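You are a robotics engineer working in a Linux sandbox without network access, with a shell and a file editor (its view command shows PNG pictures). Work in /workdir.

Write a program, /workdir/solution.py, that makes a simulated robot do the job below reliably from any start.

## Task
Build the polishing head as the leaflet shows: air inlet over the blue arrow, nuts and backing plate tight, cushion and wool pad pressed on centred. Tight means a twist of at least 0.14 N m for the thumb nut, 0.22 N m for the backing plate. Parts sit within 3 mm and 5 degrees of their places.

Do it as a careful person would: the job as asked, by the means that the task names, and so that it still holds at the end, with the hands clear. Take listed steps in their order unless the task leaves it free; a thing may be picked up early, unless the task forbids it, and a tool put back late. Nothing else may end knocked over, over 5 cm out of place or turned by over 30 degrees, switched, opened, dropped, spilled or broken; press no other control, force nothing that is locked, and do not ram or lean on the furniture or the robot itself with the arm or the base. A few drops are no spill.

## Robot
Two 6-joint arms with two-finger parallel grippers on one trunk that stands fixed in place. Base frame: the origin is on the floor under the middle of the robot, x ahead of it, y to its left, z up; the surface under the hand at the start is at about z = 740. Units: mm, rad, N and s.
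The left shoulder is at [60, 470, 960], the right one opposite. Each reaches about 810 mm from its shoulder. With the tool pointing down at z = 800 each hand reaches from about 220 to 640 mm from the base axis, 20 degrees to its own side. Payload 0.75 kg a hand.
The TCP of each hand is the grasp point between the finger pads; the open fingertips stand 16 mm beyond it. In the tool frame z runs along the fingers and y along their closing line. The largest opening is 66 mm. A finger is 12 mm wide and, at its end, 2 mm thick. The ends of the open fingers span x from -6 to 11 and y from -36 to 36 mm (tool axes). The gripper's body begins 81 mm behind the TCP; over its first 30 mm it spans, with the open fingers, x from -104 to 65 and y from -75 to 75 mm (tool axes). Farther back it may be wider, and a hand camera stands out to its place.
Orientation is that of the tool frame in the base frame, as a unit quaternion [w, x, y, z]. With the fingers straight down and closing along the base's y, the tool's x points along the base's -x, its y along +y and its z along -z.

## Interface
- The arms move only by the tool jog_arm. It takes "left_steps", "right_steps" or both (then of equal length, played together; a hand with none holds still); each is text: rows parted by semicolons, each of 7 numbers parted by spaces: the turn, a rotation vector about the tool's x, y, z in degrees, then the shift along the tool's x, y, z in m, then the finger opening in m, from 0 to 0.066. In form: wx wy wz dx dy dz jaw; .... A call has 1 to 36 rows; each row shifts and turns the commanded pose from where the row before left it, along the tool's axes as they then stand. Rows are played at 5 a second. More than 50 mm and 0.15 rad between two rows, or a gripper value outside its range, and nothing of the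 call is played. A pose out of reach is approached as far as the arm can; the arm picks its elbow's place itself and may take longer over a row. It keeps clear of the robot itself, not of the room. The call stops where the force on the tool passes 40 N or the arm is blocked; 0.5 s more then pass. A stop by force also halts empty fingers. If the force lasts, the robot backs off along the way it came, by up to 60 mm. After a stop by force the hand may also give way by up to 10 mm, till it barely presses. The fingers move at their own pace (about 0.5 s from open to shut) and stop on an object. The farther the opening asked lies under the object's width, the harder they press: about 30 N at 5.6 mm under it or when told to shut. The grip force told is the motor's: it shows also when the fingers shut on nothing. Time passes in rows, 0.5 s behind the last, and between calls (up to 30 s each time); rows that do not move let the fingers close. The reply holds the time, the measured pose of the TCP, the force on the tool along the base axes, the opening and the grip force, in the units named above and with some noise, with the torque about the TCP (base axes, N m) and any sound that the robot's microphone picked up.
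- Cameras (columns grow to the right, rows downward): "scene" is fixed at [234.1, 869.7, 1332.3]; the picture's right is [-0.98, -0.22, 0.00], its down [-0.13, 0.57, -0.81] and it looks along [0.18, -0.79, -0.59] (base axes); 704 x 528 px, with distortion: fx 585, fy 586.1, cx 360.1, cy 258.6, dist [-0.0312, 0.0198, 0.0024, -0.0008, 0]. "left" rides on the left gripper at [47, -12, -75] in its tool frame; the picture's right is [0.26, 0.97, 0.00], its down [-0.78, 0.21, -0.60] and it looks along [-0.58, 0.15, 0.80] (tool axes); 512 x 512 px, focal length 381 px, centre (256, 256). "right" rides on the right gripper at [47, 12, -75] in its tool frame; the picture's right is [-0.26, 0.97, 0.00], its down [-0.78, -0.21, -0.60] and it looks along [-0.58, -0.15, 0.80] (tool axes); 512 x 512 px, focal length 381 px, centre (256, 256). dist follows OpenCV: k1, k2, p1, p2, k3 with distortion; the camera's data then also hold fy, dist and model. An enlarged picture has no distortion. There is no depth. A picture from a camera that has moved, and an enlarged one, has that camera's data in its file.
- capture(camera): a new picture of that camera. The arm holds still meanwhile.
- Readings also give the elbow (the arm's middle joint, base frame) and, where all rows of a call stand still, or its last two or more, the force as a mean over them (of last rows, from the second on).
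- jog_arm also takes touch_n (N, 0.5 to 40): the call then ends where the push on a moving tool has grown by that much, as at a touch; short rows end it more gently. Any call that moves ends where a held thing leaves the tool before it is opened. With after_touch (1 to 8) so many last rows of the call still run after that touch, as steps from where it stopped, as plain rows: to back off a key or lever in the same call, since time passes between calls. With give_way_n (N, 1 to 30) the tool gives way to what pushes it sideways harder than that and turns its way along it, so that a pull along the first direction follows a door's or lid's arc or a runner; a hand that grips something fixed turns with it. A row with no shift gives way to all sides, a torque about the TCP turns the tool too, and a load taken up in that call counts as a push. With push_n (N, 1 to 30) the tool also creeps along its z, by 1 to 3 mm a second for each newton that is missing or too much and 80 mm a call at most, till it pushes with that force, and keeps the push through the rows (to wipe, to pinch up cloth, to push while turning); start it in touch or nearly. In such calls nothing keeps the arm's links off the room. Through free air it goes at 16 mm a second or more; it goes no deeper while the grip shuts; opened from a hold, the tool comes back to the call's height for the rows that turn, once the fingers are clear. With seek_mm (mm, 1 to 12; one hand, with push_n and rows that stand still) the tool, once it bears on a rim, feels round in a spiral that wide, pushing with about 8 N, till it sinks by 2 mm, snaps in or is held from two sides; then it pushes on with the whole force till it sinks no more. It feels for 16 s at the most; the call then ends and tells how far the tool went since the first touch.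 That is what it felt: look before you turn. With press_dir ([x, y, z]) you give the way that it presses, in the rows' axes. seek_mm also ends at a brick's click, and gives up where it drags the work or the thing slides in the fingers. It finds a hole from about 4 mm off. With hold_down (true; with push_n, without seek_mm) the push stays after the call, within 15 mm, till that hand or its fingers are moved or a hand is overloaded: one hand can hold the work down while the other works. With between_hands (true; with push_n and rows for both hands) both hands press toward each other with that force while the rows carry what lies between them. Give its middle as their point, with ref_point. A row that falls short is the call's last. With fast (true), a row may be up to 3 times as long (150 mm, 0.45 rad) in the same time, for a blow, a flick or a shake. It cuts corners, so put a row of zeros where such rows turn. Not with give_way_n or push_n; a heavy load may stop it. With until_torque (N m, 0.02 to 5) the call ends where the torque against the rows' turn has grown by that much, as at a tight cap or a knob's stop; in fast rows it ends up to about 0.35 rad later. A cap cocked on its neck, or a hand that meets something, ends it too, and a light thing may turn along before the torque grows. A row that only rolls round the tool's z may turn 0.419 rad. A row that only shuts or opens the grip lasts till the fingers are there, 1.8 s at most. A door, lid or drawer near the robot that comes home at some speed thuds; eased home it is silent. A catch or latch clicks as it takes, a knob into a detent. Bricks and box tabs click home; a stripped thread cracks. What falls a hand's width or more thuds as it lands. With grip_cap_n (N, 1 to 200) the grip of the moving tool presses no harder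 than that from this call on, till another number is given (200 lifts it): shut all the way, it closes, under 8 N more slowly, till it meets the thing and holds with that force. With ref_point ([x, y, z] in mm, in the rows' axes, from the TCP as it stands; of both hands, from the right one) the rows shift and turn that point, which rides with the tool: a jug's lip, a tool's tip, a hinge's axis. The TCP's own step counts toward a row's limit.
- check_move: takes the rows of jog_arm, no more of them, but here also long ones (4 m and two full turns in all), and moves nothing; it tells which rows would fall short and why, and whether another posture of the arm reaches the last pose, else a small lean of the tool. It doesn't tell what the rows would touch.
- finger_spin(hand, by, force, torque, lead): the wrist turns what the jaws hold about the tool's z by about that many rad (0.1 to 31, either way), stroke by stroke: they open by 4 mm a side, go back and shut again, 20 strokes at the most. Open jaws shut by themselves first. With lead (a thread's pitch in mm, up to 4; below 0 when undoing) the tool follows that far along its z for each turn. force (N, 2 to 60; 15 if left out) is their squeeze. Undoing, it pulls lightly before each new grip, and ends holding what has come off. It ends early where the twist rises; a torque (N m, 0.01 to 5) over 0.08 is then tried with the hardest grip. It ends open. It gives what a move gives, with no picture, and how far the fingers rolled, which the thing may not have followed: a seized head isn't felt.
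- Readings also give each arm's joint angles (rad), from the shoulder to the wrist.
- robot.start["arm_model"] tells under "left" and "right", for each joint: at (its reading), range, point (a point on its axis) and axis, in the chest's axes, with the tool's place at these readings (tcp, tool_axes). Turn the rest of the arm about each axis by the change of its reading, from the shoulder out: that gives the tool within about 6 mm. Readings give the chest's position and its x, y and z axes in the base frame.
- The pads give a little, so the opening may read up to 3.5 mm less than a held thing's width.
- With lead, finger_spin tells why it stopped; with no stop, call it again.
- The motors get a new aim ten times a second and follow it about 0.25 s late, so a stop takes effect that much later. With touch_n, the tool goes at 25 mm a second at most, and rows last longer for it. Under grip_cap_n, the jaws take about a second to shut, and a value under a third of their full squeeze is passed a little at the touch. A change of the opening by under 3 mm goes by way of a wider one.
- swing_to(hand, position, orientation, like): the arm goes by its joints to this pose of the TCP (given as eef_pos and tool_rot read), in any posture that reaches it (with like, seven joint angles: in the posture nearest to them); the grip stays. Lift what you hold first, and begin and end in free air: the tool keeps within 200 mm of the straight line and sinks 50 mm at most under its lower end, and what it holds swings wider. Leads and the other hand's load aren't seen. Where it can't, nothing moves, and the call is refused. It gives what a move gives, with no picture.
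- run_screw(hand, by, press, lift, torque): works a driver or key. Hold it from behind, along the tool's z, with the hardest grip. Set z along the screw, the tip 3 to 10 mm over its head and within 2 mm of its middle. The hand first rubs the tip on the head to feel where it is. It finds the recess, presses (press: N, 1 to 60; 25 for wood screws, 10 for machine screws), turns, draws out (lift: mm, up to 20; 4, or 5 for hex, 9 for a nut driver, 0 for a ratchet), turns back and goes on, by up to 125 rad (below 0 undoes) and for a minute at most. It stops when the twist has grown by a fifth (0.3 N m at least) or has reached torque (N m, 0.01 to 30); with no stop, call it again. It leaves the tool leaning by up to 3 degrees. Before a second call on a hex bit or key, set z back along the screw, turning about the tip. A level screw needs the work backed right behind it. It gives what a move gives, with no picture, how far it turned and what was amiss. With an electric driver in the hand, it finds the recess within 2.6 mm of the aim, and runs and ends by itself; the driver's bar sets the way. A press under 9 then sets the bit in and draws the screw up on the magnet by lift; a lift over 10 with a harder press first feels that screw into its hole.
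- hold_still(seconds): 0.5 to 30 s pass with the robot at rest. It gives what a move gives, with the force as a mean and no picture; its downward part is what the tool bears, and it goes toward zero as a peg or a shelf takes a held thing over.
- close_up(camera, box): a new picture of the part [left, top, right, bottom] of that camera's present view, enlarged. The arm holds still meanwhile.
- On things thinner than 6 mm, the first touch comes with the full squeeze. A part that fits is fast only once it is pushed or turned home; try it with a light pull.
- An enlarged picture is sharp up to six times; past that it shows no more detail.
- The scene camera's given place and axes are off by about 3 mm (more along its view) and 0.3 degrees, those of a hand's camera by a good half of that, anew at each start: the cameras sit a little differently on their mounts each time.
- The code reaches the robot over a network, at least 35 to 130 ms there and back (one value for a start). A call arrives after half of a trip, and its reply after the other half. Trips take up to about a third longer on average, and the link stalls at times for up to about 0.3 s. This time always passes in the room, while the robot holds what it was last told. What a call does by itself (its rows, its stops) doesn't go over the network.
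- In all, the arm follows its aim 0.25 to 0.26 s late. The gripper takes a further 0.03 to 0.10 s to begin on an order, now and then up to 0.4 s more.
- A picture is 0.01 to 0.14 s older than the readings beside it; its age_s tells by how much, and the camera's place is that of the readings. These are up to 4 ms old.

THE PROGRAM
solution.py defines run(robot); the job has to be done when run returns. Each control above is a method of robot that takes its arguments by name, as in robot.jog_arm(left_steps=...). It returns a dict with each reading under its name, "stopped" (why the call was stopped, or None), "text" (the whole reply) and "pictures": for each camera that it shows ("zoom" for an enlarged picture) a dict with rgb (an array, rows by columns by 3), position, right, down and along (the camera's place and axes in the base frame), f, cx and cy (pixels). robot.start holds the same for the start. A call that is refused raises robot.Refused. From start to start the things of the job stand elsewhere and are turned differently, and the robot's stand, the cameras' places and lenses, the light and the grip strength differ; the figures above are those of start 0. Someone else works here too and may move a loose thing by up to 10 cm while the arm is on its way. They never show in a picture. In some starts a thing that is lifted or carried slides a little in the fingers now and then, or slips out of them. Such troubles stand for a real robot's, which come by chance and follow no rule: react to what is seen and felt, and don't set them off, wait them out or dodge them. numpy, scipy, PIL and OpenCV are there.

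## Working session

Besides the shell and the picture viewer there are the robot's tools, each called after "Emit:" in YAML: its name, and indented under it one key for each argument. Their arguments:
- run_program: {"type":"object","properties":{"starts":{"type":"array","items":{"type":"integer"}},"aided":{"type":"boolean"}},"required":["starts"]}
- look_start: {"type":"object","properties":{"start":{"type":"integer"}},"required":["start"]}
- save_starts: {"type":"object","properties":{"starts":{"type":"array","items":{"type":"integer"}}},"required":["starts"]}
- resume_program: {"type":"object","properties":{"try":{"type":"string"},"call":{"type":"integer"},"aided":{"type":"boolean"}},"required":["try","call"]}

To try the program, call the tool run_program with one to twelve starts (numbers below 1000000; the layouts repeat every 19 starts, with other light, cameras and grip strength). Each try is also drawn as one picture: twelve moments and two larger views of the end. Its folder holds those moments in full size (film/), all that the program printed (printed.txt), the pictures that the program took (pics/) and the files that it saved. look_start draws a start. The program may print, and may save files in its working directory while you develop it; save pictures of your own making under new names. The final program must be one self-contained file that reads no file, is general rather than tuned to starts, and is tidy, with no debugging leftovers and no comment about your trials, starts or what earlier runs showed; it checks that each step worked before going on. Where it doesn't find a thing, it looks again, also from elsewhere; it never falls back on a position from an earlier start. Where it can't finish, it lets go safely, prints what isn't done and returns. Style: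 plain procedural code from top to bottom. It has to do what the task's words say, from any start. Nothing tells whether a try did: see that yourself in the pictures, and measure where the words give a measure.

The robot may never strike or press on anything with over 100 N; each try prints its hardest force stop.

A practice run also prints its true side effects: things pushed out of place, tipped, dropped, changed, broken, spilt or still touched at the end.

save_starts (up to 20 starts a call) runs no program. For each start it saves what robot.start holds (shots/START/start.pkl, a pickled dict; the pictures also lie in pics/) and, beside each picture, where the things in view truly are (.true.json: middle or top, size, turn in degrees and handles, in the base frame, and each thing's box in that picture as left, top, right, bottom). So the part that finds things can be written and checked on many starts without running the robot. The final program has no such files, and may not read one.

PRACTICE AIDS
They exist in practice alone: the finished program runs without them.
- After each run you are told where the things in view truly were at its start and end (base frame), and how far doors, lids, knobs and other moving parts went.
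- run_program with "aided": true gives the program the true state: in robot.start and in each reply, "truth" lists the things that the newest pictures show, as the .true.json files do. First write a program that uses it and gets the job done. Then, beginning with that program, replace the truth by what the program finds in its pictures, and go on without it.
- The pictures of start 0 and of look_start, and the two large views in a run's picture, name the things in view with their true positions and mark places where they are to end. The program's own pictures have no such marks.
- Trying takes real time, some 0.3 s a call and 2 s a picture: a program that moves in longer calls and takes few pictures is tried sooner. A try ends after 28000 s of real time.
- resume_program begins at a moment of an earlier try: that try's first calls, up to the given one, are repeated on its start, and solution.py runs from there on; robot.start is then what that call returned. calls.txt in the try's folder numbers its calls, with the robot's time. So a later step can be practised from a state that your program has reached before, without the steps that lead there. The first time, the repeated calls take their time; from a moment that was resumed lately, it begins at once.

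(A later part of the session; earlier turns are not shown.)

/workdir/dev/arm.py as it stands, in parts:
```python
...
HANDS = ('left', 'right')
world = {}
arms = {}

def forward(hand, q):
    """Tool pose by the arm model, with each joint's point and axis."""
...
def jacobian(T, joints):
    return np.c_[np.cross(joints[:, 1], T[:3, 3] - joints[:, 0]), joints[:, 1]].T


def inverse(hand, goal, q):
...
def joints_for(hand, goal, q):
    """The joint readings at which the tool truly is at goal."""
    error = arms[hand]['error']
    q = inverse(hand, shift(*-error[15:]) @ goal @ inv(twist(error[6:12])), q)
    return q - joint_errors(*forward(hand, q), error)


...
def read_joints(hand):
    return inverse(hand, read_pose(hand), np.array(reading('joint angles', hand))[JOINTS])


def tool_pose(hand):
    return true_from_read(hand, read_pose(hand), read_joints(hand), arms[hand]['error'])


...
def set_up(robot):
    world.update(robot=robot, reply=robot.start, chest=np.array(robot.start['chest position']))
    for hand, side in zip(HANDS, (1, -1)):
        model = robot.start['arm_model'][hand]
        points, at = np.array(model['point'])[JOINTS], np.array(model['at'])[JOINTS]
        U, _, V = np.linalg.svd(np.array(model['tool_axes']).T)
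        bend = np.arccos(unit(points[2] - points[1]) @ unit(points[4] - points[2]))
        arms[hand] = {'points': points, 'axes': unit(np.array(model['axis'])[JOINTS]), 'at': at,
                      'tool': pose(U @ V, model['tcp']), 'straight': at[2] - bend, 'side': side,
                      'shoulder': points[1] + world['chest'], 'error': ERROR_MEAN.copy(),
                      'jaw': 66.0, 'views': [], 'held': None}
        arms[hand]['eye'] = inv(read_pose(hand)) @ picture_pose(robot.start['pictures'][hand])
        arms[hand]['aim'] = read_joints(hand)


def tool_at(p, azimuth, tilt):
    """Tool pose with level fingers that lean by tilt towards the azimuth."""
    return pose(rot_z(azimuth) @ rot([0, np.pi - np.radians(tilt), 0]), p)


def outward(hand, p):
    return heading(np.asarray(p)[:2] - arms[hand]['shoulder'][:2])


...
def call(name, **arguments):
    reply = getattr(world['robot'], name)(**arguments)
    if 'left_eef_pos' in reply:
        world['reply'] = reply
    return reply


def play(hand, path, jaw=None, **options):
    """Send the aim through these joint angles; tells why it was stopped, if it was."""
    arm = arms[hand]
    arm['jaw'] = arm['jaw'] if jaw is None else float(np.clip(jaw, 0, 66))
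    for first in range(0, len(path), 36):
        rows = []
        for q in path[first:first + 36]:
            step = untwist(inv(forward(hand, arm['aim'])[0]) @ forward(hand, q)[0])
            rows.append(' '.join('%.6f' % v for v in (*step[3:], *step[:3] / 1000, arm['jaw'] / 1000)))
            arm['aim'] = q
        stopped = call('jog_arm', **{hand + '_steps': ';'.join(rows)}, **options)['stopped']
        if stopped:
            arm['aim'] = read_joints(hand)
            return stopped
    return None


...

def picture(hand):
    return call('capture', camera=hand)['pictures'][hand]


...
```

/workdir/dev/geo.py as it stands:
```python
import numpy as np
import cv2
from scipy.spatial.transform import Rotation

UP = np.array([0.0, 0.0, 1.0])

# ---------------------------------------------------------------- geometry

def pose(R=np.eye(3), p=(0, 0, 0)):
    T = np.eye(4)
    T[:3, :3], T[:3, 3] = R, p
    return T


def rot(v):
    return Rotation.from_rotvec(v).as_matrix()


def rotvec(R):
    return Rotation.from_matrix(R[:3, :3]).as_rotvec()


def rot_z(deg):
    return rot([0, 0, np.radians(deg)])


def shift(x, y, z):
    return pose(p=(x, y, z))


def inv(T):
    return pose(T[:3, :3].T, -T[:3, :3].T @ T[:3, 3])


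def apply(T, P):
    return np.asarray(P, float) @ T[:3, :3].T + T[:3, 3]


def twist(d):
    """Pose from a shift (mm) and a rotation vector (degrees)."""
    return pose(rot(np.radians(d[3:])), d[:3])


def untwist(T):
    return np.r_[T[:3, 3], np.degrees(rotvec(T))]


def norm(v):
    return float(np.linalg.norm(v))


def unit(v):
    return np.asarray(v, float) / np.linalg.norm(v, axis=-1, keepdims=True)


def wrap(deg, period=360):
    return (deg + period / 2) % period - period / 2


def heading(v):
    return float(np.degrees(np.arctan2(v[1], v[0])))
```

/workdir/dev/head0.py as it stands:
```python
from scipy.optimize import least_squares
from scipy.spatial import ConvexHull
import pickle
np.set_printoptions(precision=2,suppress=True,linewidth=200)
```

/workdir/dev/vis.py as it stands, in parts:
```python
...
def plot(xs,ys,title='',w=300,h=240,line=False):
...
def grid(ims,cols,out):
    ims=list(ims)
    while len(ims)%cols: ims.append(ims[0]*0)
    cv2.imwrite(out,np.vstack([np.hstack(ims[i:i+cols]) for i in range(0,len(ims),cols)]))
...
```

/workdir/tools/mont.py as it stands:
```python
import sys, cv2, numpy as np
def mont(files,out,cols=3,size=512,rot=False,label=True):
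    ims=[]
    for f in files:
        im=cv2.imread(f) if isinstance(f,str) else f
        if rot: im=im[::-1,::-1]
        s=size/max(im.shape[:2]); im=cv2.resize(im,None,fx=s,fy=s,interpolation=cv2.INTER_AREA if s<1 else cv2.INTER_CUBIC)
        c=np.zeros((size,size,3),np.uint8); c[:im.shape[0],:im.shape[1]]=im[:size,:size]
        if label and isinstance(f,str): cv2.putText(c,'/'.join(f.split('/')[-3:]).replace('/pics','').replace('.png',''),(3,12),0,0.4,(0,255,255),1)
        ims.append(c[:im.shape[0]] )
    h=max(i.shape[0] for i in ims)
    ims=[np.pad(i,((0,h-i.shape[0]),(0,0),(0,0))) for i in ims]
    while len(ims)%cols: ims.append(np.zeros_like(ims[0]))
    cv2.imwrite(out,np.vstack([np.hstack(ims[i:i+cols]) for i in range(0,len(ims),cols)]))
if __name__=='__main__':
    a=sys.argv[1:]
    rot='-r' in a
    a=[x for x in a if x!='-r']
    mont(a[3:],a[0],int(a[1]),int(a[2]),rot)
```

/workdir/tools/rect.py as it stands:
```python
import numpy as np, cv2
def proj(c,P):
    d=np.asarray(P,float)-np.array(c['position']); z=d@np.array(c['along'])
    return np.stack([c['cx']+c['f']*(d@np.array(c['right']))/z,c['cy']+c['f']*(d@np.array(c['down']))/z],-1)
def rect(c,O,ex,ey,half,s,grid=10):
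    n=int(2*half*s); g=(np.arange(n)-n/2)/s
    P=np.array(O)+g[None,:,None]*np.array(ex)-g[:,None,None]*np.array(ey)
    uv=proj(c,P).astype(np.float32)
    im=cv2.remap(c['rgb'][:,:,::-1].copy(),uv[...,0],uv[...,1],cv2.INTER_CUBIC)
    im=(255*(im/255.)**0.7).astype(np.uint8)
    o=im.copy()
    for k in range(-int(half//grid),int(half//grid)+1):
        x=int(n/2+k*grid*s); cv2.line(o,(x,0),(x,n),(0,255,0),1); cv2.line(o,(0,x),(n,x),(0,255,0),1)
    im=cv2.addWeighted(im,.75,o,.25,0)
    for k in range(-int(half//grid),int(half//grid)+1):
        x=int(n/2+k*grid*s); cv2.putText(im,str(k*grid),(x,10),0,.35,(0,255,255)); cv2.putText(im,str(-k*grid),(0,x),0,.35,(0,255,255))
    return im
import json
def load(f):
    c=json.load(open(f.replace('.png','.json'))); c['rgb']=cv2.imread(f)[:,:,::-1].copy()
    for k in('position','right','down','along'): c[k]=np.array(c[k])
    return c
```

```bash
cd /workdir; python3 - <<'E'
exec(open('dev/vis.py').read())
ims=[]
for R in pickle.load(open('runs/007_start5/data.pkl','rb')):
    A=np.array([r[0] for r in R])*1e3;Q=np.array([r[1] for r in R])*1e3
    for j in range(6): ims.append(plot([A[:,j]],[Q[:,j]],'joint %d'%(j+1),280,280,True))
grid(ims,6,'/tmp/p6.png')
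E
```

```text
(no output)
```

View /tmp/p6.png

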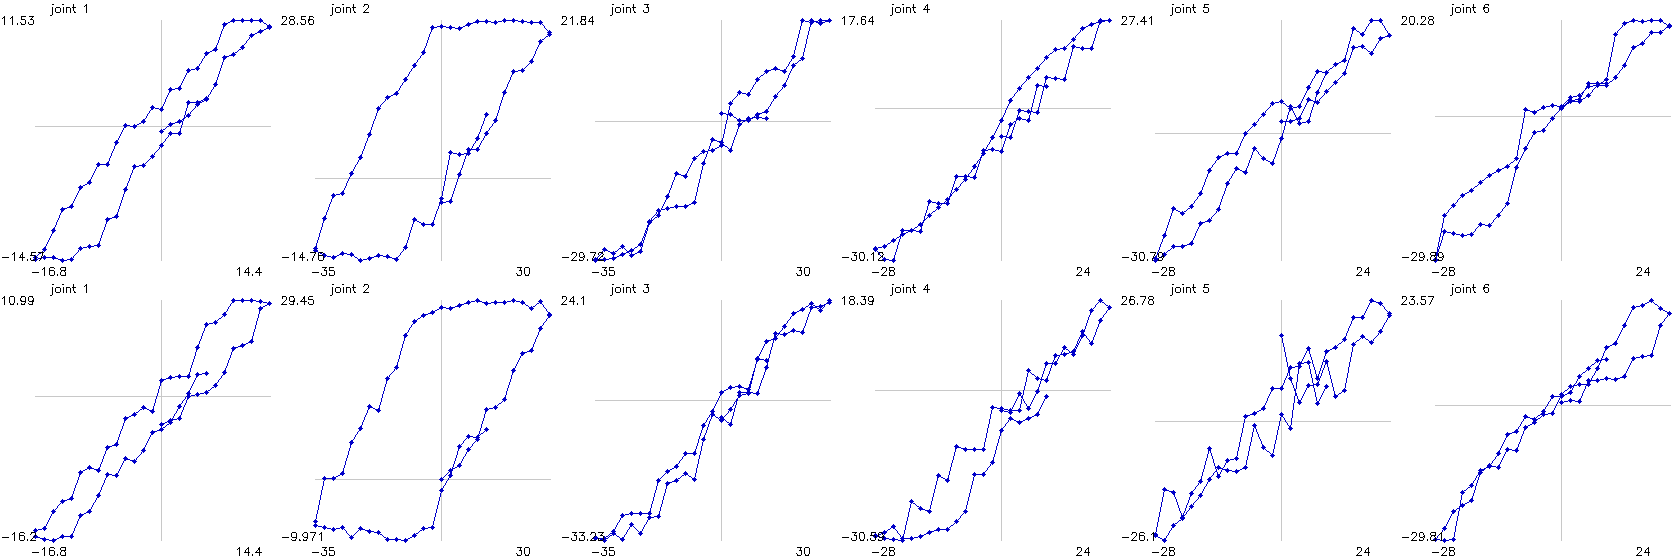

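```bash
cd /workdir; python3 - <<'E'
exec(open('dev/vis.py').read()); from scipy.optimize import least_squares; exec(open('dev/arm.py').read())
class Rb: pass
for st,h in((0,'left'),(1,'right'),(4,'left')):
    rb=Rb(); rb.start=pickle.load(open('shots/%d/start.pkl'%st,'rb')); set_up(rb)
    L=pickle.load(open('runs/004_start%d/log.pkl'%st,'rb')); TAU=[];LAG=[]
    for i,l in enumerate(L):
        if l[0]=='hold_still':
            world['reply']=l[2]; q=read_joints(h); qc=inverse(h,l[3][h],q); LAG.append(qc-q)
            J=jacobian(*forward(h,q)); TAU.append(J.T@np.r_[np.array(l[2][h+'_mean force'])/1000,l[2][h+'_torque']])
    TAU=np.array(TAU);LAG=np.array(LAG)
    print([(np.polyfit(LAG[:,j],TAU[:,j],1).round(2),np.corrcoef(LAG[:,j],TAU[:,j])[0,1].round(2)) for j in range(6)])
E
python3 - <<'E'
s=open('/workdir/dev/arm.py').read()
a=s.index("def play(hand"); b=s.index("def picture(hand)")
new='''def send(hand, aims, **options):
    """Send the motors' aim through these joint angles; tells why it was stopped, if it was."""
    arm = arms[hand]
    for first in range(0, len(aims), 36):
        rows = []
        for q in aims[first:first + 36]:
            step = untwist(inv(forward(hand, arm['aim'])[0]) @ forward(hand, q)[0])
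            rows.append(' '.join('%.6f' % v for v in (*step[3:], *step[:3] / 1000, arm['jaw'] / 1000)))
            arm['aim'] = q
        stopped = call('jog_arm', **{hand + '_steps': ';'.join(rows)}, **options)['stopped']
        if stopped:
            arm.update(aim=read_joints(hand), want=read_joints(hand), goal=tool_pose(hand),
                       trim=np.zeros(6), way=np.zeros(6), load=np.zeros(6))
            return stopped
    return None


def aim_for(hand, q):
    """The aim that brings the joints to q: it leads by their friction and by the load."""
    arm = arms[hand]
    lever = norm(forward(hand, q)[0][:2, 3] - arm['shoulder'][:2]) / 550
    friction = arm['friction'] * [1, min(1.1, 0.25 + 0.75 * lever), 1, 1, 1, 1]
    return q + arm['trim'] + arm['way'] * friction + arm['load']


def follow(hand, poses, jaw=None, **options):
    arm, aims = arms[hand], []
    arm['jaw'] = arm['jaw'] if jaw is None else float(np.clip(jaw, 0, 66))
    for T in poses:
        q = joints_for(hand, T, arm['want'])
        arm['way'] = np.where(np.abs(q - arm['want']) > 0.001, np.sign(q - arm['want']), arm['way'])
        arm.update(want=q, goal=T)
        aims.append(aim_for(hand, q))
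    return send(hand, aims, **options)


def between(A, B, step):
    turn = rotvec(B[:3, :3] @ A[:3, :3].T)
    n = int(max(norm(B[:3, 3] - A[:3, 3]) / step, norm(turn) / min(0.09, step / 150))) + 1
    return [pose(rot(turn * k / n) @ A[:3, :3], A[:3, 3] + (B[:3, 3] - A[:3, 3]) * k / n)
            for k in range(1, n + 1)]


def move(hand, goal, jaw=None, step=25, **options):
    """A straight move that slows down at its end."""
    poses = [arms[hand]['goal']] + between(arms[hand]['goal'], goal, step)
    return follow(hand, poses[1:-1] + between(poses[-2], goal, step / 3), jaw, **options)


def miss(hand, point):
    """Shift of a point of the tool (mm) and turn (degrees) still wanted, in base axes."""
    T, goal = tool_pose(hand), arms[hand]['goal']
    return np.r_[apply(goal, point) - apply(T, point), np.degrees(rotvec(goal[:3, :3] @ T[:3, :3].T))]


def trim(hand, point, error):
    """Change the aim to take out this error, sparing the joints that stick most."""
    arm = arms[hand]
    T, joints = forward(hand, read_joints(hand))
    scale = np.array([0.15, 0.15, 0.7, 0.35, 0.35, 0.35])
    J = jacobian(T @ shift(*point), joints) * np.c_[[1, 1, 1, 57.3, 57.3, 57.3]] / scale[:, None]
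    freedom = np.array([4, 5, 8, 10, 10, 20]) * 1e-3
    for _ in range(2):
        dq = np.linalg.solve(J.T @ J + np.diag(freedom ** -2.0), J.T @ (error / scale))
        stuck = (dq * arm['way'] < 0) & (np.abs(dq) < 0.3 * arm['friction'])
        freedom[stuck] = 1e-6
    arm['way'] = np.where(np.abs(dq) > 0.0005, np.sign(dq), arm['way'])
    arm['trim'] = np.clip(arm['trim'] + 0.8 * dq, -0.06, 0.06)


def settle(hand, point=TIP, side=0.4, height=0.8, turn=0.8, tries=8):
    """Work the tool onto its goal in free air."""
    for _ in range(tries):
        error = miss(hand, point)
        if norm(error[:2]) < side and abs(error[2]) < height and norm(error[3:]) < turn:
            return True
        trim(hand, point, error)
        send(hand, [aim_for(hand, arms[hand]['want'])] * 2)
    return False


def measure_friction(hand):
    """Swing each joint to and fro a little and see how far it trails."""
    arm, lags = arms[hand], []
    middle = arm['want']
    for way in (-1, 1, -1, 1, -1):
        send(hand, [middle + way * 0.03 * k for k in (0.2, 0.5, 0.7, 0.85, 1, 1)])
        lags.append(arm['aim'] - read_joints(hand))
    ahead, back = np.mean(lags[1::2], axis=0), np.mean(lags[2::2], axis=0)
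    lever = norm(arm['goal'][:2, 3] - arm['shoulder'][:2]) / 550
    friction = np.maximum(ahead - back, 0) / 2 / [1, min(1.1, 0.25 + 0.75 * lever), 1, 1, 1, 1]
    arm.update(friction=0.85 * friction, trim=(ahead + back) / 2, way=np.ones(6))
    follow(hand, [arm['goal']] * 2)


'''
s=s[:a]+new+s[b:]
s=s.replace("        arms[hand]['aim'] = read_joints(hand)\n","        arms[hand].update(aim=read_joints(hand), want=read_joints(hand), goal=tool_pose(hand),\n                          trim=np.zeros(6), way=np.zeros(6), load=np.zeros(6), friction=np.zeros(6))\n")
s=s.replace("world = {}\n","TIP = np.array([3.7, 0, 16])  # between the ends of the fingers, in the tool frame\nworld = {}\n")
open('/workdir/dev/arm.py','w').write(s)
E
cat > dev/e5.py <<'E'
def run(robot):
    set_up(robot); h='left'; out=[]; rng=np.random.default_rng(0)
    p=[450,200,930]; move(h,tool_at(p,outward(h,p),10)); measure_friction(h); print(arms[h]['friction']*1e3,arms[h]['trim']*1e3)
    for p,tilt in(([470,200,900],0),([530,120,900],0),([530,20,900],28),([470,50,900],15),([350,300,900],0),([520,70,900],20)):
        T=tool_at(p,outward(h,p)+rng.uniform(-20,20),tilt)
        move(h,shift(0,0,25)@T); move(h,T,step=10); e0=miss(h,TIP); t=world['reply']['t']
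        ok=settle(h); s='%s %s %.1f %s'%(e0,ok,world['reply']['t']-t,miss(h,TIP)[:3])
        E=[]
        for k in range(1,9):
            e=miss(h,TIP); trim(h,TIP,e*[1,1,.5,1,1,1]); follow(h,[shift(0,0,-2*k)@T]); E.append(miss(h,TIP))
        E=np.array(E); print(s,'|',np.linalg.norm(E[:,:2],axis=1).round(1),E[:,2].round(1))
        move(h,shift(0,0,25)@T)
E
cd dev; cat geo.py head0.py shapes.py fit.py models0.py arm.py e5.py > ../solution.py
```

```text
[(array([21.35, -0.07]), np.float64(0.27)), (array([4.9 , 0.31]), np.float64(0.13)), (array([-49.36,   0.16]), np.float64(-0.31)), (array([-0.15,  0.01]), np.float64(-0.01)), (array([-30.93,   0.22]), np.float64(-0.18)), (array([-1.04,  0.  ]), np.float64(-0.23))]
[(array([9.09, 0.04]), np.float64(0.09)), (array([14.82,  0.41]), np.float64(0.42)), (array([-52.07,   0.41]), np.float64(-0.34)), (array([-0.84, -0.02]), np.float64(-0.06)), (array([8.2 , 0.38]), np.float64(0.05)), (array([-0.47, -0.  ]), np.float64(-0.13))]
[(array([42.68, -0.08]), np.float64(0.38)), (array([5.44, 0.37]), np.float64(0.13)), (array([-96.49,   0.08]), np.float64(-0.5)), (array([2.8 , 0.01]), np.float64(0.13)), (array([-39.32,   0.27]), np.float64(-0.19)), (array([-0.93, -0.  ]), np.float64(-0.12))]
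```

Emit:
run_program:
  starts: [5,0]

```text
start 5: the program crashed; ended at 39 s after 37 calls; force stops 0; side effects: none; picture: runs/008_start5/film.png
truly, at the start (base frame, mm): air motor middle [300.0, 241.0, 788.0], turned 54.0 degrees; clamp flange middle [313.0, 72.0, 749.0], turned -138.0 degrees; splash guard middle [457.0, 356.0, 748.0], turned -54.0 degrees; thumb nut middle [522.0, -140.0, 747.0], turned 135.0 degrees; thumb nut middle [568.0, -79.0, 747.0], turned 174.0 degrees; thumb nut middle [528.0, -93.0, 747.0], turned 30.0 degrees; backing plate middle [590.0, -204.0, 755.0], turned 122.0 degrees; foam cushion middle [480.0, -454.0, 746.0], turned -87.0 degrees; small wool pad middle [380.0, -105.0, 749.0], turned 113.0 degrees; mounting flange middle [490.0, 20.0, 786.0], turned -90.0 degrees; leaflet middle [772.0, 93.0, 873.0], turned -80.0 degrees
truly, at the end (base frame, mm): air motor middle [300.0, 241.0, 788.0], turned 54.0 degrees; clamp flange middle [313.0, 72.0, 749.0], turned -138.0 degrees; splash guard middle [457.0, 356.0, 748.0], turned -54.0 degrees; thumb nut middle [522.0, -140.0, 747.0], turned 135.0 degrees; thumb nut middle [568.0, -79.0, 747.0], turned 174.0 degrees; thumb nut middle [528.0, -93.0, 747.0], turned 30.0 degrees; backing plate middle [590.0, -204.0, 755.0], turned 122.0 degrees; foam cushion middle [480.0, -454.0, 746.0], turned -87.0 degrees; small wool pad middle [380.0, -105.0, 749.0], turned 113.0 degrees; mounting flange middle [490.0, 20.0, 786.0], turned -90.0 degrees; leaflet middle [772.0, 93.0, 873.0], turned -80.0 degrees
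[ 1.63 12.05  6.66  3.18  2.36  0.  ] [ 0.29 -5.52 -1.46  4.52  1.04 -0.82]
[-0.27  0.25 -0.51 -0.27  0.14  0.01] True 0.0 [-0.27  0.25 -0.51] | [1.3 0.6 0.7 1.2 0.6 0.3 0.3 0.4] [ 0.7  0.4 -0.8 -0.9 -0.7 -0.8 -0.1 -0.2]
[ 0.52 -0.57  7.35 -0.67 -0.7   0.11] False 7.5 [ 0.95  0.06 -0.02] | [1.2 0.6 0.3 0.6 1.6 0.5 2.4 0.2] [-2.5  3.7  1.4  2.  -0.1 -2.4 -1.  -3. ]
Traceback (most recent call last):
  File "solution.py", line 567, in run
    move(h,shift(0,0,25)@T)
    ~~~~^^^^^^^^^^^^^^^^^^^
  File "solution.py", line 480, in move
    return follow(hand, poses[1:-1] + between(poses[-2], goal, step / 3), jaw, **options)
  File "solution.py", line 467, in follow
    return send(hand, aims, **options)
  File "solution.py", line 443, in send
    stopped = call('jog_arm', **{hand + '_steps': ';'.join(rows)}, **options)['stopped']
              ~~~~^^^^^^^^^^^^^^^^^^^^^^^^^^^^^^^^^^^^^^^^^^^^^^^^^^^^^^^^^^^
  File "solution.py", line 428, in call
    reply = getattr(world['robot'], name)(**arguments)
Refused: row 4 steps farther than a row can; nothing moved

start 0: the program crashed; ended at 48 s after 42 calls; force stops 0; side effects: none; picture: runs/008_start0/film.png
truly, at the start (base frame, mm): air motor middle [595.0, 296.0, 788.0], turned -120.0 degrees; clamp flange middle [343.0, 428.0, 749.0], turned -47.0 degrees; splash guard middle [317.0, 284.0, 748.0], turned 69.0 degrees; thumb nut middle [366.0, 161.0, 747.0], turned 175.0 degrees; thumb nut middle [440.0, 11.0, 747.0], turned 155.0 degrees; thumb nut middle [304.0, 158.0, 747.0], turned -136.0 degrees; backing plate middle [477.0, -209.0, 755.0], turned -76.0 degrees; foam cushion middle [590.0, -146.0, 746.0], turned -163.0 degrees; small wool pad middle [538.0, -5.0, 749.0], turned 167.0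 degrees; mounting flange middle [490.0, 170.0, 786.0], turned -90.0 degrees
truly, at the end (base frame, mm): air motor middle [595.0, 296.0, 788.0], turned -120.0 degrees; clamp flange middle [343.0, 428.0, 749.0], turned -47.0 degrees; splash guard middle [317.0, 284.0, 748.0], turned 69.0 degrees; thumb nut middle [366.0, 161.0, 747.0], turned 175.0 degrees; thumb nut middle [440.0, 11.0, 747.0], turned 155.0 degrees; thumb nut middle [304.0, 158.0, 747.0], turned -136.0 degrees; backing plate middle [477.0, -209.0, 755.0], turned -76.0 degrees; foam cushion middle [590.0, -146.0, 746.0], turned -163.0 degrees; small wool pad middle [538.0, -5.0, 749.0], turned 167.0 degrees; mounting flange middle [490.0, 170.0, 786.0], turned -90.0 degrees; leaflet middle [772.0, 239.0, 873.0], turned -86.0 degrees
[ 1.5  13.08  3.9   2.8   3.92  2.08] [ 0.43 -6.83  0.18 -2.02 -4.33  2.33]
[-1.68  1.18 -1.73  0.17  0.5   0.11] False 8.3 [-1.1   1.22  0.63] | [1.1 1.  0.1 0.4 0.5 0.6 0.8 0.7] [-1.4 -2.3 -1.3 -0.1  0.4  0.1  1.8  0.8]
[ 9.53 -7.86 -2.83 -2.24 -3.25 -0.11] True 4.3 [-0.21 -0.25  0.26] | [1.1 1.  2.4 1.3 1.2 1.1 1.8 0.3] [ -4.5   1.7 -15.6   1.8  -1.3   5.6   3.8   1.8]
Traceback (most recent call last):
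  File "solution.py", line 561, in run
    move(h,shift(0,0,25)@T); move(h,T,step=10); e0=miss(h,TIP); t=world['reply']['t']
    ~~~~^^^^^^^^^^^^^^^^^^^
  File "solution.py", line 480, in move
    return follow(hand, poses[1:-1] + between(poses[-2], goal, step / 3), jaw, **options)
  File "solution.py", line 467, in follow
    return send(hand, aims, **options)
  File "solution.py", line 443, in send
    stopped = call('jog_arm', **{hand + '_steps': ';'.join(rows)}, **options)['stopped']
              ~~~~^^^^^^^^^^^^^^^^^^^^^^^^^^^^^^^^^^^^^^^^^^^^^^^^^^^^^^^^^^^
  File "solution.py", line 428, in call
    reply = getattr(world['robot'], name)(**arguments)
Refused: row 1 steps farther than a row can; nothing moved
```

```bash
cd /workdir; ls; ls dev runs tools; wc -l dev/*.py
```

```text
dev
pics
runs
shots
solution.py
start0
tools
dev:
arm.py
e1.py
e2.py
e3.py
e4.py
e5.py
fit.py
geo.py
head0.py
kin0.py
lib0.py
models0.py
models1.py
shapes.py
vis.py

runs:
002_start0
003_start0
004_start0
004_start1
004_start4
005_start0
005_start7
006_start15
006_start2
007_start5
008_start0
008_start5

tools:
mont.py
rect.py
  247 dev/arm.py
   19 dev/e1.py
   28 dev/e2.py
   49 dev/e3.py
   12 dev/e4.py
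   12 dev/e5.py
  158 dev/fit.py
   61 dev/geo.py
    4 dev/head0.py
   13 dev/kin0.py
   42 dev/lib0.py
   27 dev/models0.py
   57 dev/models1.py
   58 dev/shapes.py
   60 dev/vis.py
  847 total
```

```bash
cd /workdir/dev; cat geo.py head0.py shapes.py fit.py
```

```text
import numpy as np
import cv2
from scipy.spatial.transform import Rotation

UP = np.array([0.0, 0.0, 1.0])

# ---------------------------------------------------------------- geometry

def pose(R=np.eye(3), p=(0, 0, 0)):
    T = np.eye(4)
    T[:3, :3], T[:3, 3] = R, p
    return T


def rot(v):
    return Rotation.from_rotvec(v).as_matrix()


def rotvec(R):
    return Rotation.from_matrix(R[:3, :3]).as_rotvec()


def rot_z(deg):
    return rot([0, 0, np.radians(deg)])


def shift(x, y, z):
    return pose(p=(x, y, z))


def inv(T):
    return pose(T[:3, :3].T, -T[:3, :3].T @ T[:3, 3])


def apply(T, P):
    return np.asarray(P, float) @ T[:3, :3].T + T[:3, 3]


def twist(d):
    """Pose from a shift (mm) and a rotation vector (degrees)."""
    return pose(rot(np.radians(d[3:])), d[:3])


def untwist(T):
    return np.r_[T[:3, 3], np.degrees(rotvec(T))]


def norm(v):
    return float(np.linalg.norm(v))


def unit(v):
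    return np.asarray(v, float) / np.linalg.norm(v, axis=-1, keepdims=True)


def wrap(deg, period=360):
    return (deg + period / 2) % period - period / 2


def heading(v):
    return float(np.degrees(np.arctan2(v[1], v[0])))
from scipy.optimize import least_squares
from scipy.spatial import ConvexHull
import pickle
np.set_printoptions(precision=2,suppress=True,linewidth=200)

# ---------------------------------------------------------------- shapes
# A shape holds sample points on its edges, round walls (whose outline depends
# on the view) and convex solids that hide what lies behind them.

def new_shape():
    return {'points': [], 'tangents': [], 'walls': [], 'solids': []}


def add_line(shape, a, b, n):
    a, b = np.array(a, float), np.array(b, float)
    shape['points'].append(a + np.outer((np.arange(n) + 1.0) / (n + 1), b - a))
    shape['tangents'].append(np.tile(unit(b - a), (n, 1)))


def add_outline(shape, corners, z, n):
    for a, b in zip(corners, np.roll(corners, -1, axis=0)):
        add_line(shape, [*a, z], [*b, z], n)


def add_circle(shape, r, z, n, T=np.eye(4), span=(0, 360)):
    a = np.radians(span[0] + (span[1] - span[0]) * (np.arange(n) + 0.5) / n)
    shape['points'].append(apply(T, np.c_[r * np.cos(a), r * np.sin(a), z + 0 * a]))
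    shape['tangents'].append(np.c_[-np.sin(a), np.cos(a), 0 * a] @ T[:3, :3].T)


def add_solid(shape, corners):
    shape['solids'].append(np.unique(ConvexHull(corners).equations.round(6), axis=0))


def add_prism(shape, corners, z0, z1):
    add_solid(shape, [[*c, z] for c in corners for z in (z0, z1)])


def ring(r, n=24):
    a = np.arange(n) * 2 * np.pi / n
    return r * np.c_[np.cos(a), np.sin(a)]


def add_round(shape, r, z0, z1, n, T=np.eye(4)):
    """A cylinder; n points are sampled on each side of its outline."""
    add_solid(shape, apply(T, [[*c, z] for c in ring(r) for z in (z0, z1)]))
    shape['walls'].append((T, r, z0, z1, n))


def box(x0, x1, y0, y1):
    return np.array([[x0, y0], [x1, y0], [x1, y1], [x0, y1]], float)


def add_square(shape, half, straight, z, n):
    """The straight parts of a square with rounded corners."""
    for k in range(4):
        R = rot_z(90 * k)
        add_line(shape, R @ [half, -straight, z], R @ [half, straight, z], n)


def rounded(corners, r):
    return np.concatenate([c + ring(r, 12) for c in corners])

# ---------------------------------------------------------------- edge fitting
# All poses here are in the camera's frame (x right, y down, z along the view).
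# A group is a list of (shape, pose in the group).

def pixels(pic, P):
    z = np.maximum(P[..., 2:], 1.0)
    return P[..., :2] / z * pic['f'] + [pic['cx'] - 0.5, pic['cy'] - 0.5]


def hidden(P, solids, margin):
    """Which of the points P lie behind one of the (shape, pose) pairs."""
    out = np.zeros(len(P), bool)
    for shape, T in solids:
        back = inv(T)
        eye, rays = back[:3, 3], P @ back[:3, :3].T
        for planes in shape['solids']:
            start = planes[:, :3] @ eye + planes[:, 3] - margin
            rate = rays @ planes[:, :3].T
            t = -start / np.where(np.abs(rate) < 1e-9, 1e-9, rate)
            enter = np.where(rate < 0, t, 0).max(axis=1)
            leave = np.where(rate >= 0, t, 1).min(axis=1)
            out |= np.maximum(enter, 0) < np.minimum(leave, 1)
    return out


def edge_samples(group, T):
    """Points and tangents of all edges and outlines, in the group's frame."""
    points, tangents = [], []
    for shape, A in group:
        for P, D in zip(shape['points'], shape['tangents']):
            points.append(apply(A, P))
            tangents.append(D @ A[:3, :3].T)
        for B, r, z0, z1, n in shape['walls']:
            eye = inv(T @ A @ B)[:3, 3]
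            spread = np.arccos(min(r / max(norm(eye[:2]), 1e-6), 1))
            z = z0 + (z1 - z0) * (np.arange(n) + 1.0) / (n + 1)
            for a in np.arctan2(eye[1], eye[0]) + np.array([-spread, spread]):
                points.append(apply(A @ B, np.c_[r * np.cos(a) + 0 * z, r * np.sin(a) + 0 * z, z]))
                tangents.append(np.tile((A @ B)[:3, 2], (n, 1)))
    return np.concatenate(points), np.concatenate(tangents)


def in_view(pic, group, T, P, blockers):
    Q = apply(T, P)
    u = pixels(pic, Q)
    h, w = pic['rgb'].shape[:2]
    ok = (Q[:, 2] > 10) & (u > 4).all(axis=1) & (u < [w - 5, h - 5]).all(axis=1)
    ok[ok] = ~hidden(Q[ok], [(s, T @ A) for s, A in group], -0.15)
    ok[ok] = ~hidden(Q[ok], blockers, 0.7)
    return ok


def image_normals(pic, T, P, D):
    u = pixels(pic, apply(T, P))
    t = unit(pixels(pic, apply(T, P + 0.1 * D)) - u + 1e-9)
    return u, np.c_[-t[:, 1], t[:, 0]]


def features(pic):
    """Brightness and two colour channels, scaled so that dark edges count too."""
    if 'features' not in pic:
        rgb = cv2.GaussianBlur(pic['rgb'].astype(np.float32), (0, 0), 0.7)
        r, g, b = cv2.split(np.sqrt(rgb + 6))
        pic['features'] = cv2.merge([(r + g + b) / 3, 1.2 * (r - g), 1.2 * (g - b)])
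    return pic['features']


def edge_response(pic, u, n, reach):
    """Edge strength along each normal, in steps of half a pixel."""
    s = np.arange(-2 * reach - 2, 2 * reach + 3) * 0.5
    strip = 0
    for side in (-1.5, 0, 1.5):
        at = (u + side * np.c_[n[:, 1], -n[:, 0]])[:, None] + s[None, :, None] * n[:, None]
        strip = strip + cv2.remap(features(pic), at.astype(np.float32), None, cv2.INTER_LINEAR,
                                  borderMode=cv2.BORDER_REPLICATE) / 3
    return s[1:-1], np.linalg.norm(strip[:, 2:] - strip[:, :-2], axis=2)


def match_edges(pic, u, n, reach):
    """Offset to the likeliest edge along each normal, and a weight from 0 to 1."""
    s, g = edge_response(pic, u, n, int(np.ceil(reach)))
    mid = g[:, 1:-1]
    peak = (mid >= g[:, :-2]) & (mid > g[:, 2:])
    worth = peak * mid / (mid + 0.5) * np.exp(-(s[1:-1] / reach) ** 2 * 1.5)
    k, i = worth.argmax(axis=1), np.arange(len(u))
    a, b, c = g[i, k], g[i, k + 1], g[i, k + 2]
    offset = s[k + 1] + 0.25 * np.clip((a - c) / np.minimum(a - 2 * b + c, -1e-6), -1, 1)
    return offset, peak[i, k] * np.clip((b - 0.07) / 0.25, 0, 1)


def search_shift(pic, u, n, reach):
    """The shift of all samples in the picture that meets the most edges."""
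    cell = max(1.0, reach / 18)
    if pic.get('cell') != cell:
        soft = cv2.GaussianBlur(features(pic), (0, 0), 0.7 * cell)
        gx, gy = cv2.Sobel(soft, -1, 1, 0) / 8 * cell, cv2.Sobel(soft, -1, 0, 1) / 8 * cell
        along = np.array([np.linalg.norm(gx * np.cos(a) + gy * np.sin(a), axis=2)
                          for a in np.arange(12, dtype=np.float32) * np.float32(np.pi / 12)])
        along = np.maximum(along - 0.7 * np.roll(along, 6, axis=0), 0)
        pic['cell'], pic['oriented'] = cell, along / (along + 0.3)
    steps = np.arange(-reach, reach + 0.01, cell)
    shifts = np.stack(np.meshgrid(steps, steps), -1).reshape(-1, 2)
    h, w = pic['rgb'].shape[:2]
    at = np.rint(u[None] + shifts[:, None]).astype(int)
    bins = np.rint(np.arctan2(n[:, 1], n[:, 0]) / (np.pi / 12)).astype(int) % 12
    score = pic['oriented'][bins, at[..., 1].clip(0, h - 1), at[..., 0].clip(0, w - 1)].mean(axis=1)
    score *= 1 - 0.08 * (shifts ** 2).sum(axis=1) / reach ** 2
    return shifts[score.argmax()], score.max()


def coarse_pose(pic, group, T, blockers, reach, trials):
    """Best of the trial twists of T, each slid across the view by up to reach mm."""
    found = []
    for d in trials:
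        A = T @ twist(np.array(d, float))
        P, D = edge_samples(group, A)
        ok = np.flatnonzero(in_view(pic, group, A, P, blockers))
        if len(ok) >= 12:
            ok = ok[::len(ok) // 300 + 1]
            scale = apply(A, P[ok])[:, 2].mean() / pic['f']
            reach_px = max(3, int(reach * pic['f'] / max(norm(T[:3, 3]), 60)))
            move, score = search_shift(pic, *image_normals(pic, A, P[ok], D[ok]), reach_px)
            found.append((score, shift(*(move * scale), 0) @ A))
    return [A for _, A in sorted(found, key=lambda f: -f[0])]


def refine_pose(pic, group, T, prior, sigma, blockers):
    """Pull the group's edges onto those in the picture, held back by the prior."""
    zoom = max(1.0, pic['f'] / max(norm(T[:3, 3]), 60) / 4)
    result = {'pose': T, 'score': 0.0, 'count': 0, 'info': np.diag(1 / sigma ** 2)}
    for reach in np.array([6, 6, 4, 4, 3, 3, 2, 2, 2]) * zoom:
        P, D = edge_samples(group, T)
        ok = in_view(pic, group, T, P, blockers)
        if ok.sum() < 12:
            break
        P, D = P[ok], D[ok]
        u, n = image_normals(pic, T, P, D)
        offset, weight = match_edges(pic, u, n, reach)
        J = np.stack([((pixels(pic, apply(T @ twist(d), P)) - u) * n).sum(axis=1) / 0.01
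                      for d in np.eye(6) * 0.01], axis=1)
        away, step = untwist(inv(prior) @ T), np.zeros(6)
        for _ in range(4):
            w = weight / (1 + ((offset - J @ step) / (reach / 4)) ** 2) / (reach * 0.7) ** 2
            info = J.T @ (w[:, None] * J) + np.diag(1 / sigma ** 2)
            step = np.linalg.solve(info, J.T @ (w * offset) - away / sigma ** 2)
        T = T @ twist(step)
        close = np.exp(-((offset - J @ step) / zoom) ** 2)
        result = {'pose': T, 'score': float((weight * close).mean()), 'count': len(P), 'info': info}
    return result


def fit_pose(pic, group, prior, sigma, blockers=(), reach=6, trials=((0,) * 6,), keep=2):
    """Pose of the group in the picture, with the share of its edges that were met."""
    sigma = np.array(sigma, float)
    starts = coarse_pose(pic, group, prior, blockers, reach, trials)[:keep] if reach else []
    fits = [refine_pose(pic, group, T, prior, sigma, blockers) for T in starts + [prior]]
    return max(fits, key=lambda f: f['score'] * min(1, f['count'] / 40))
```

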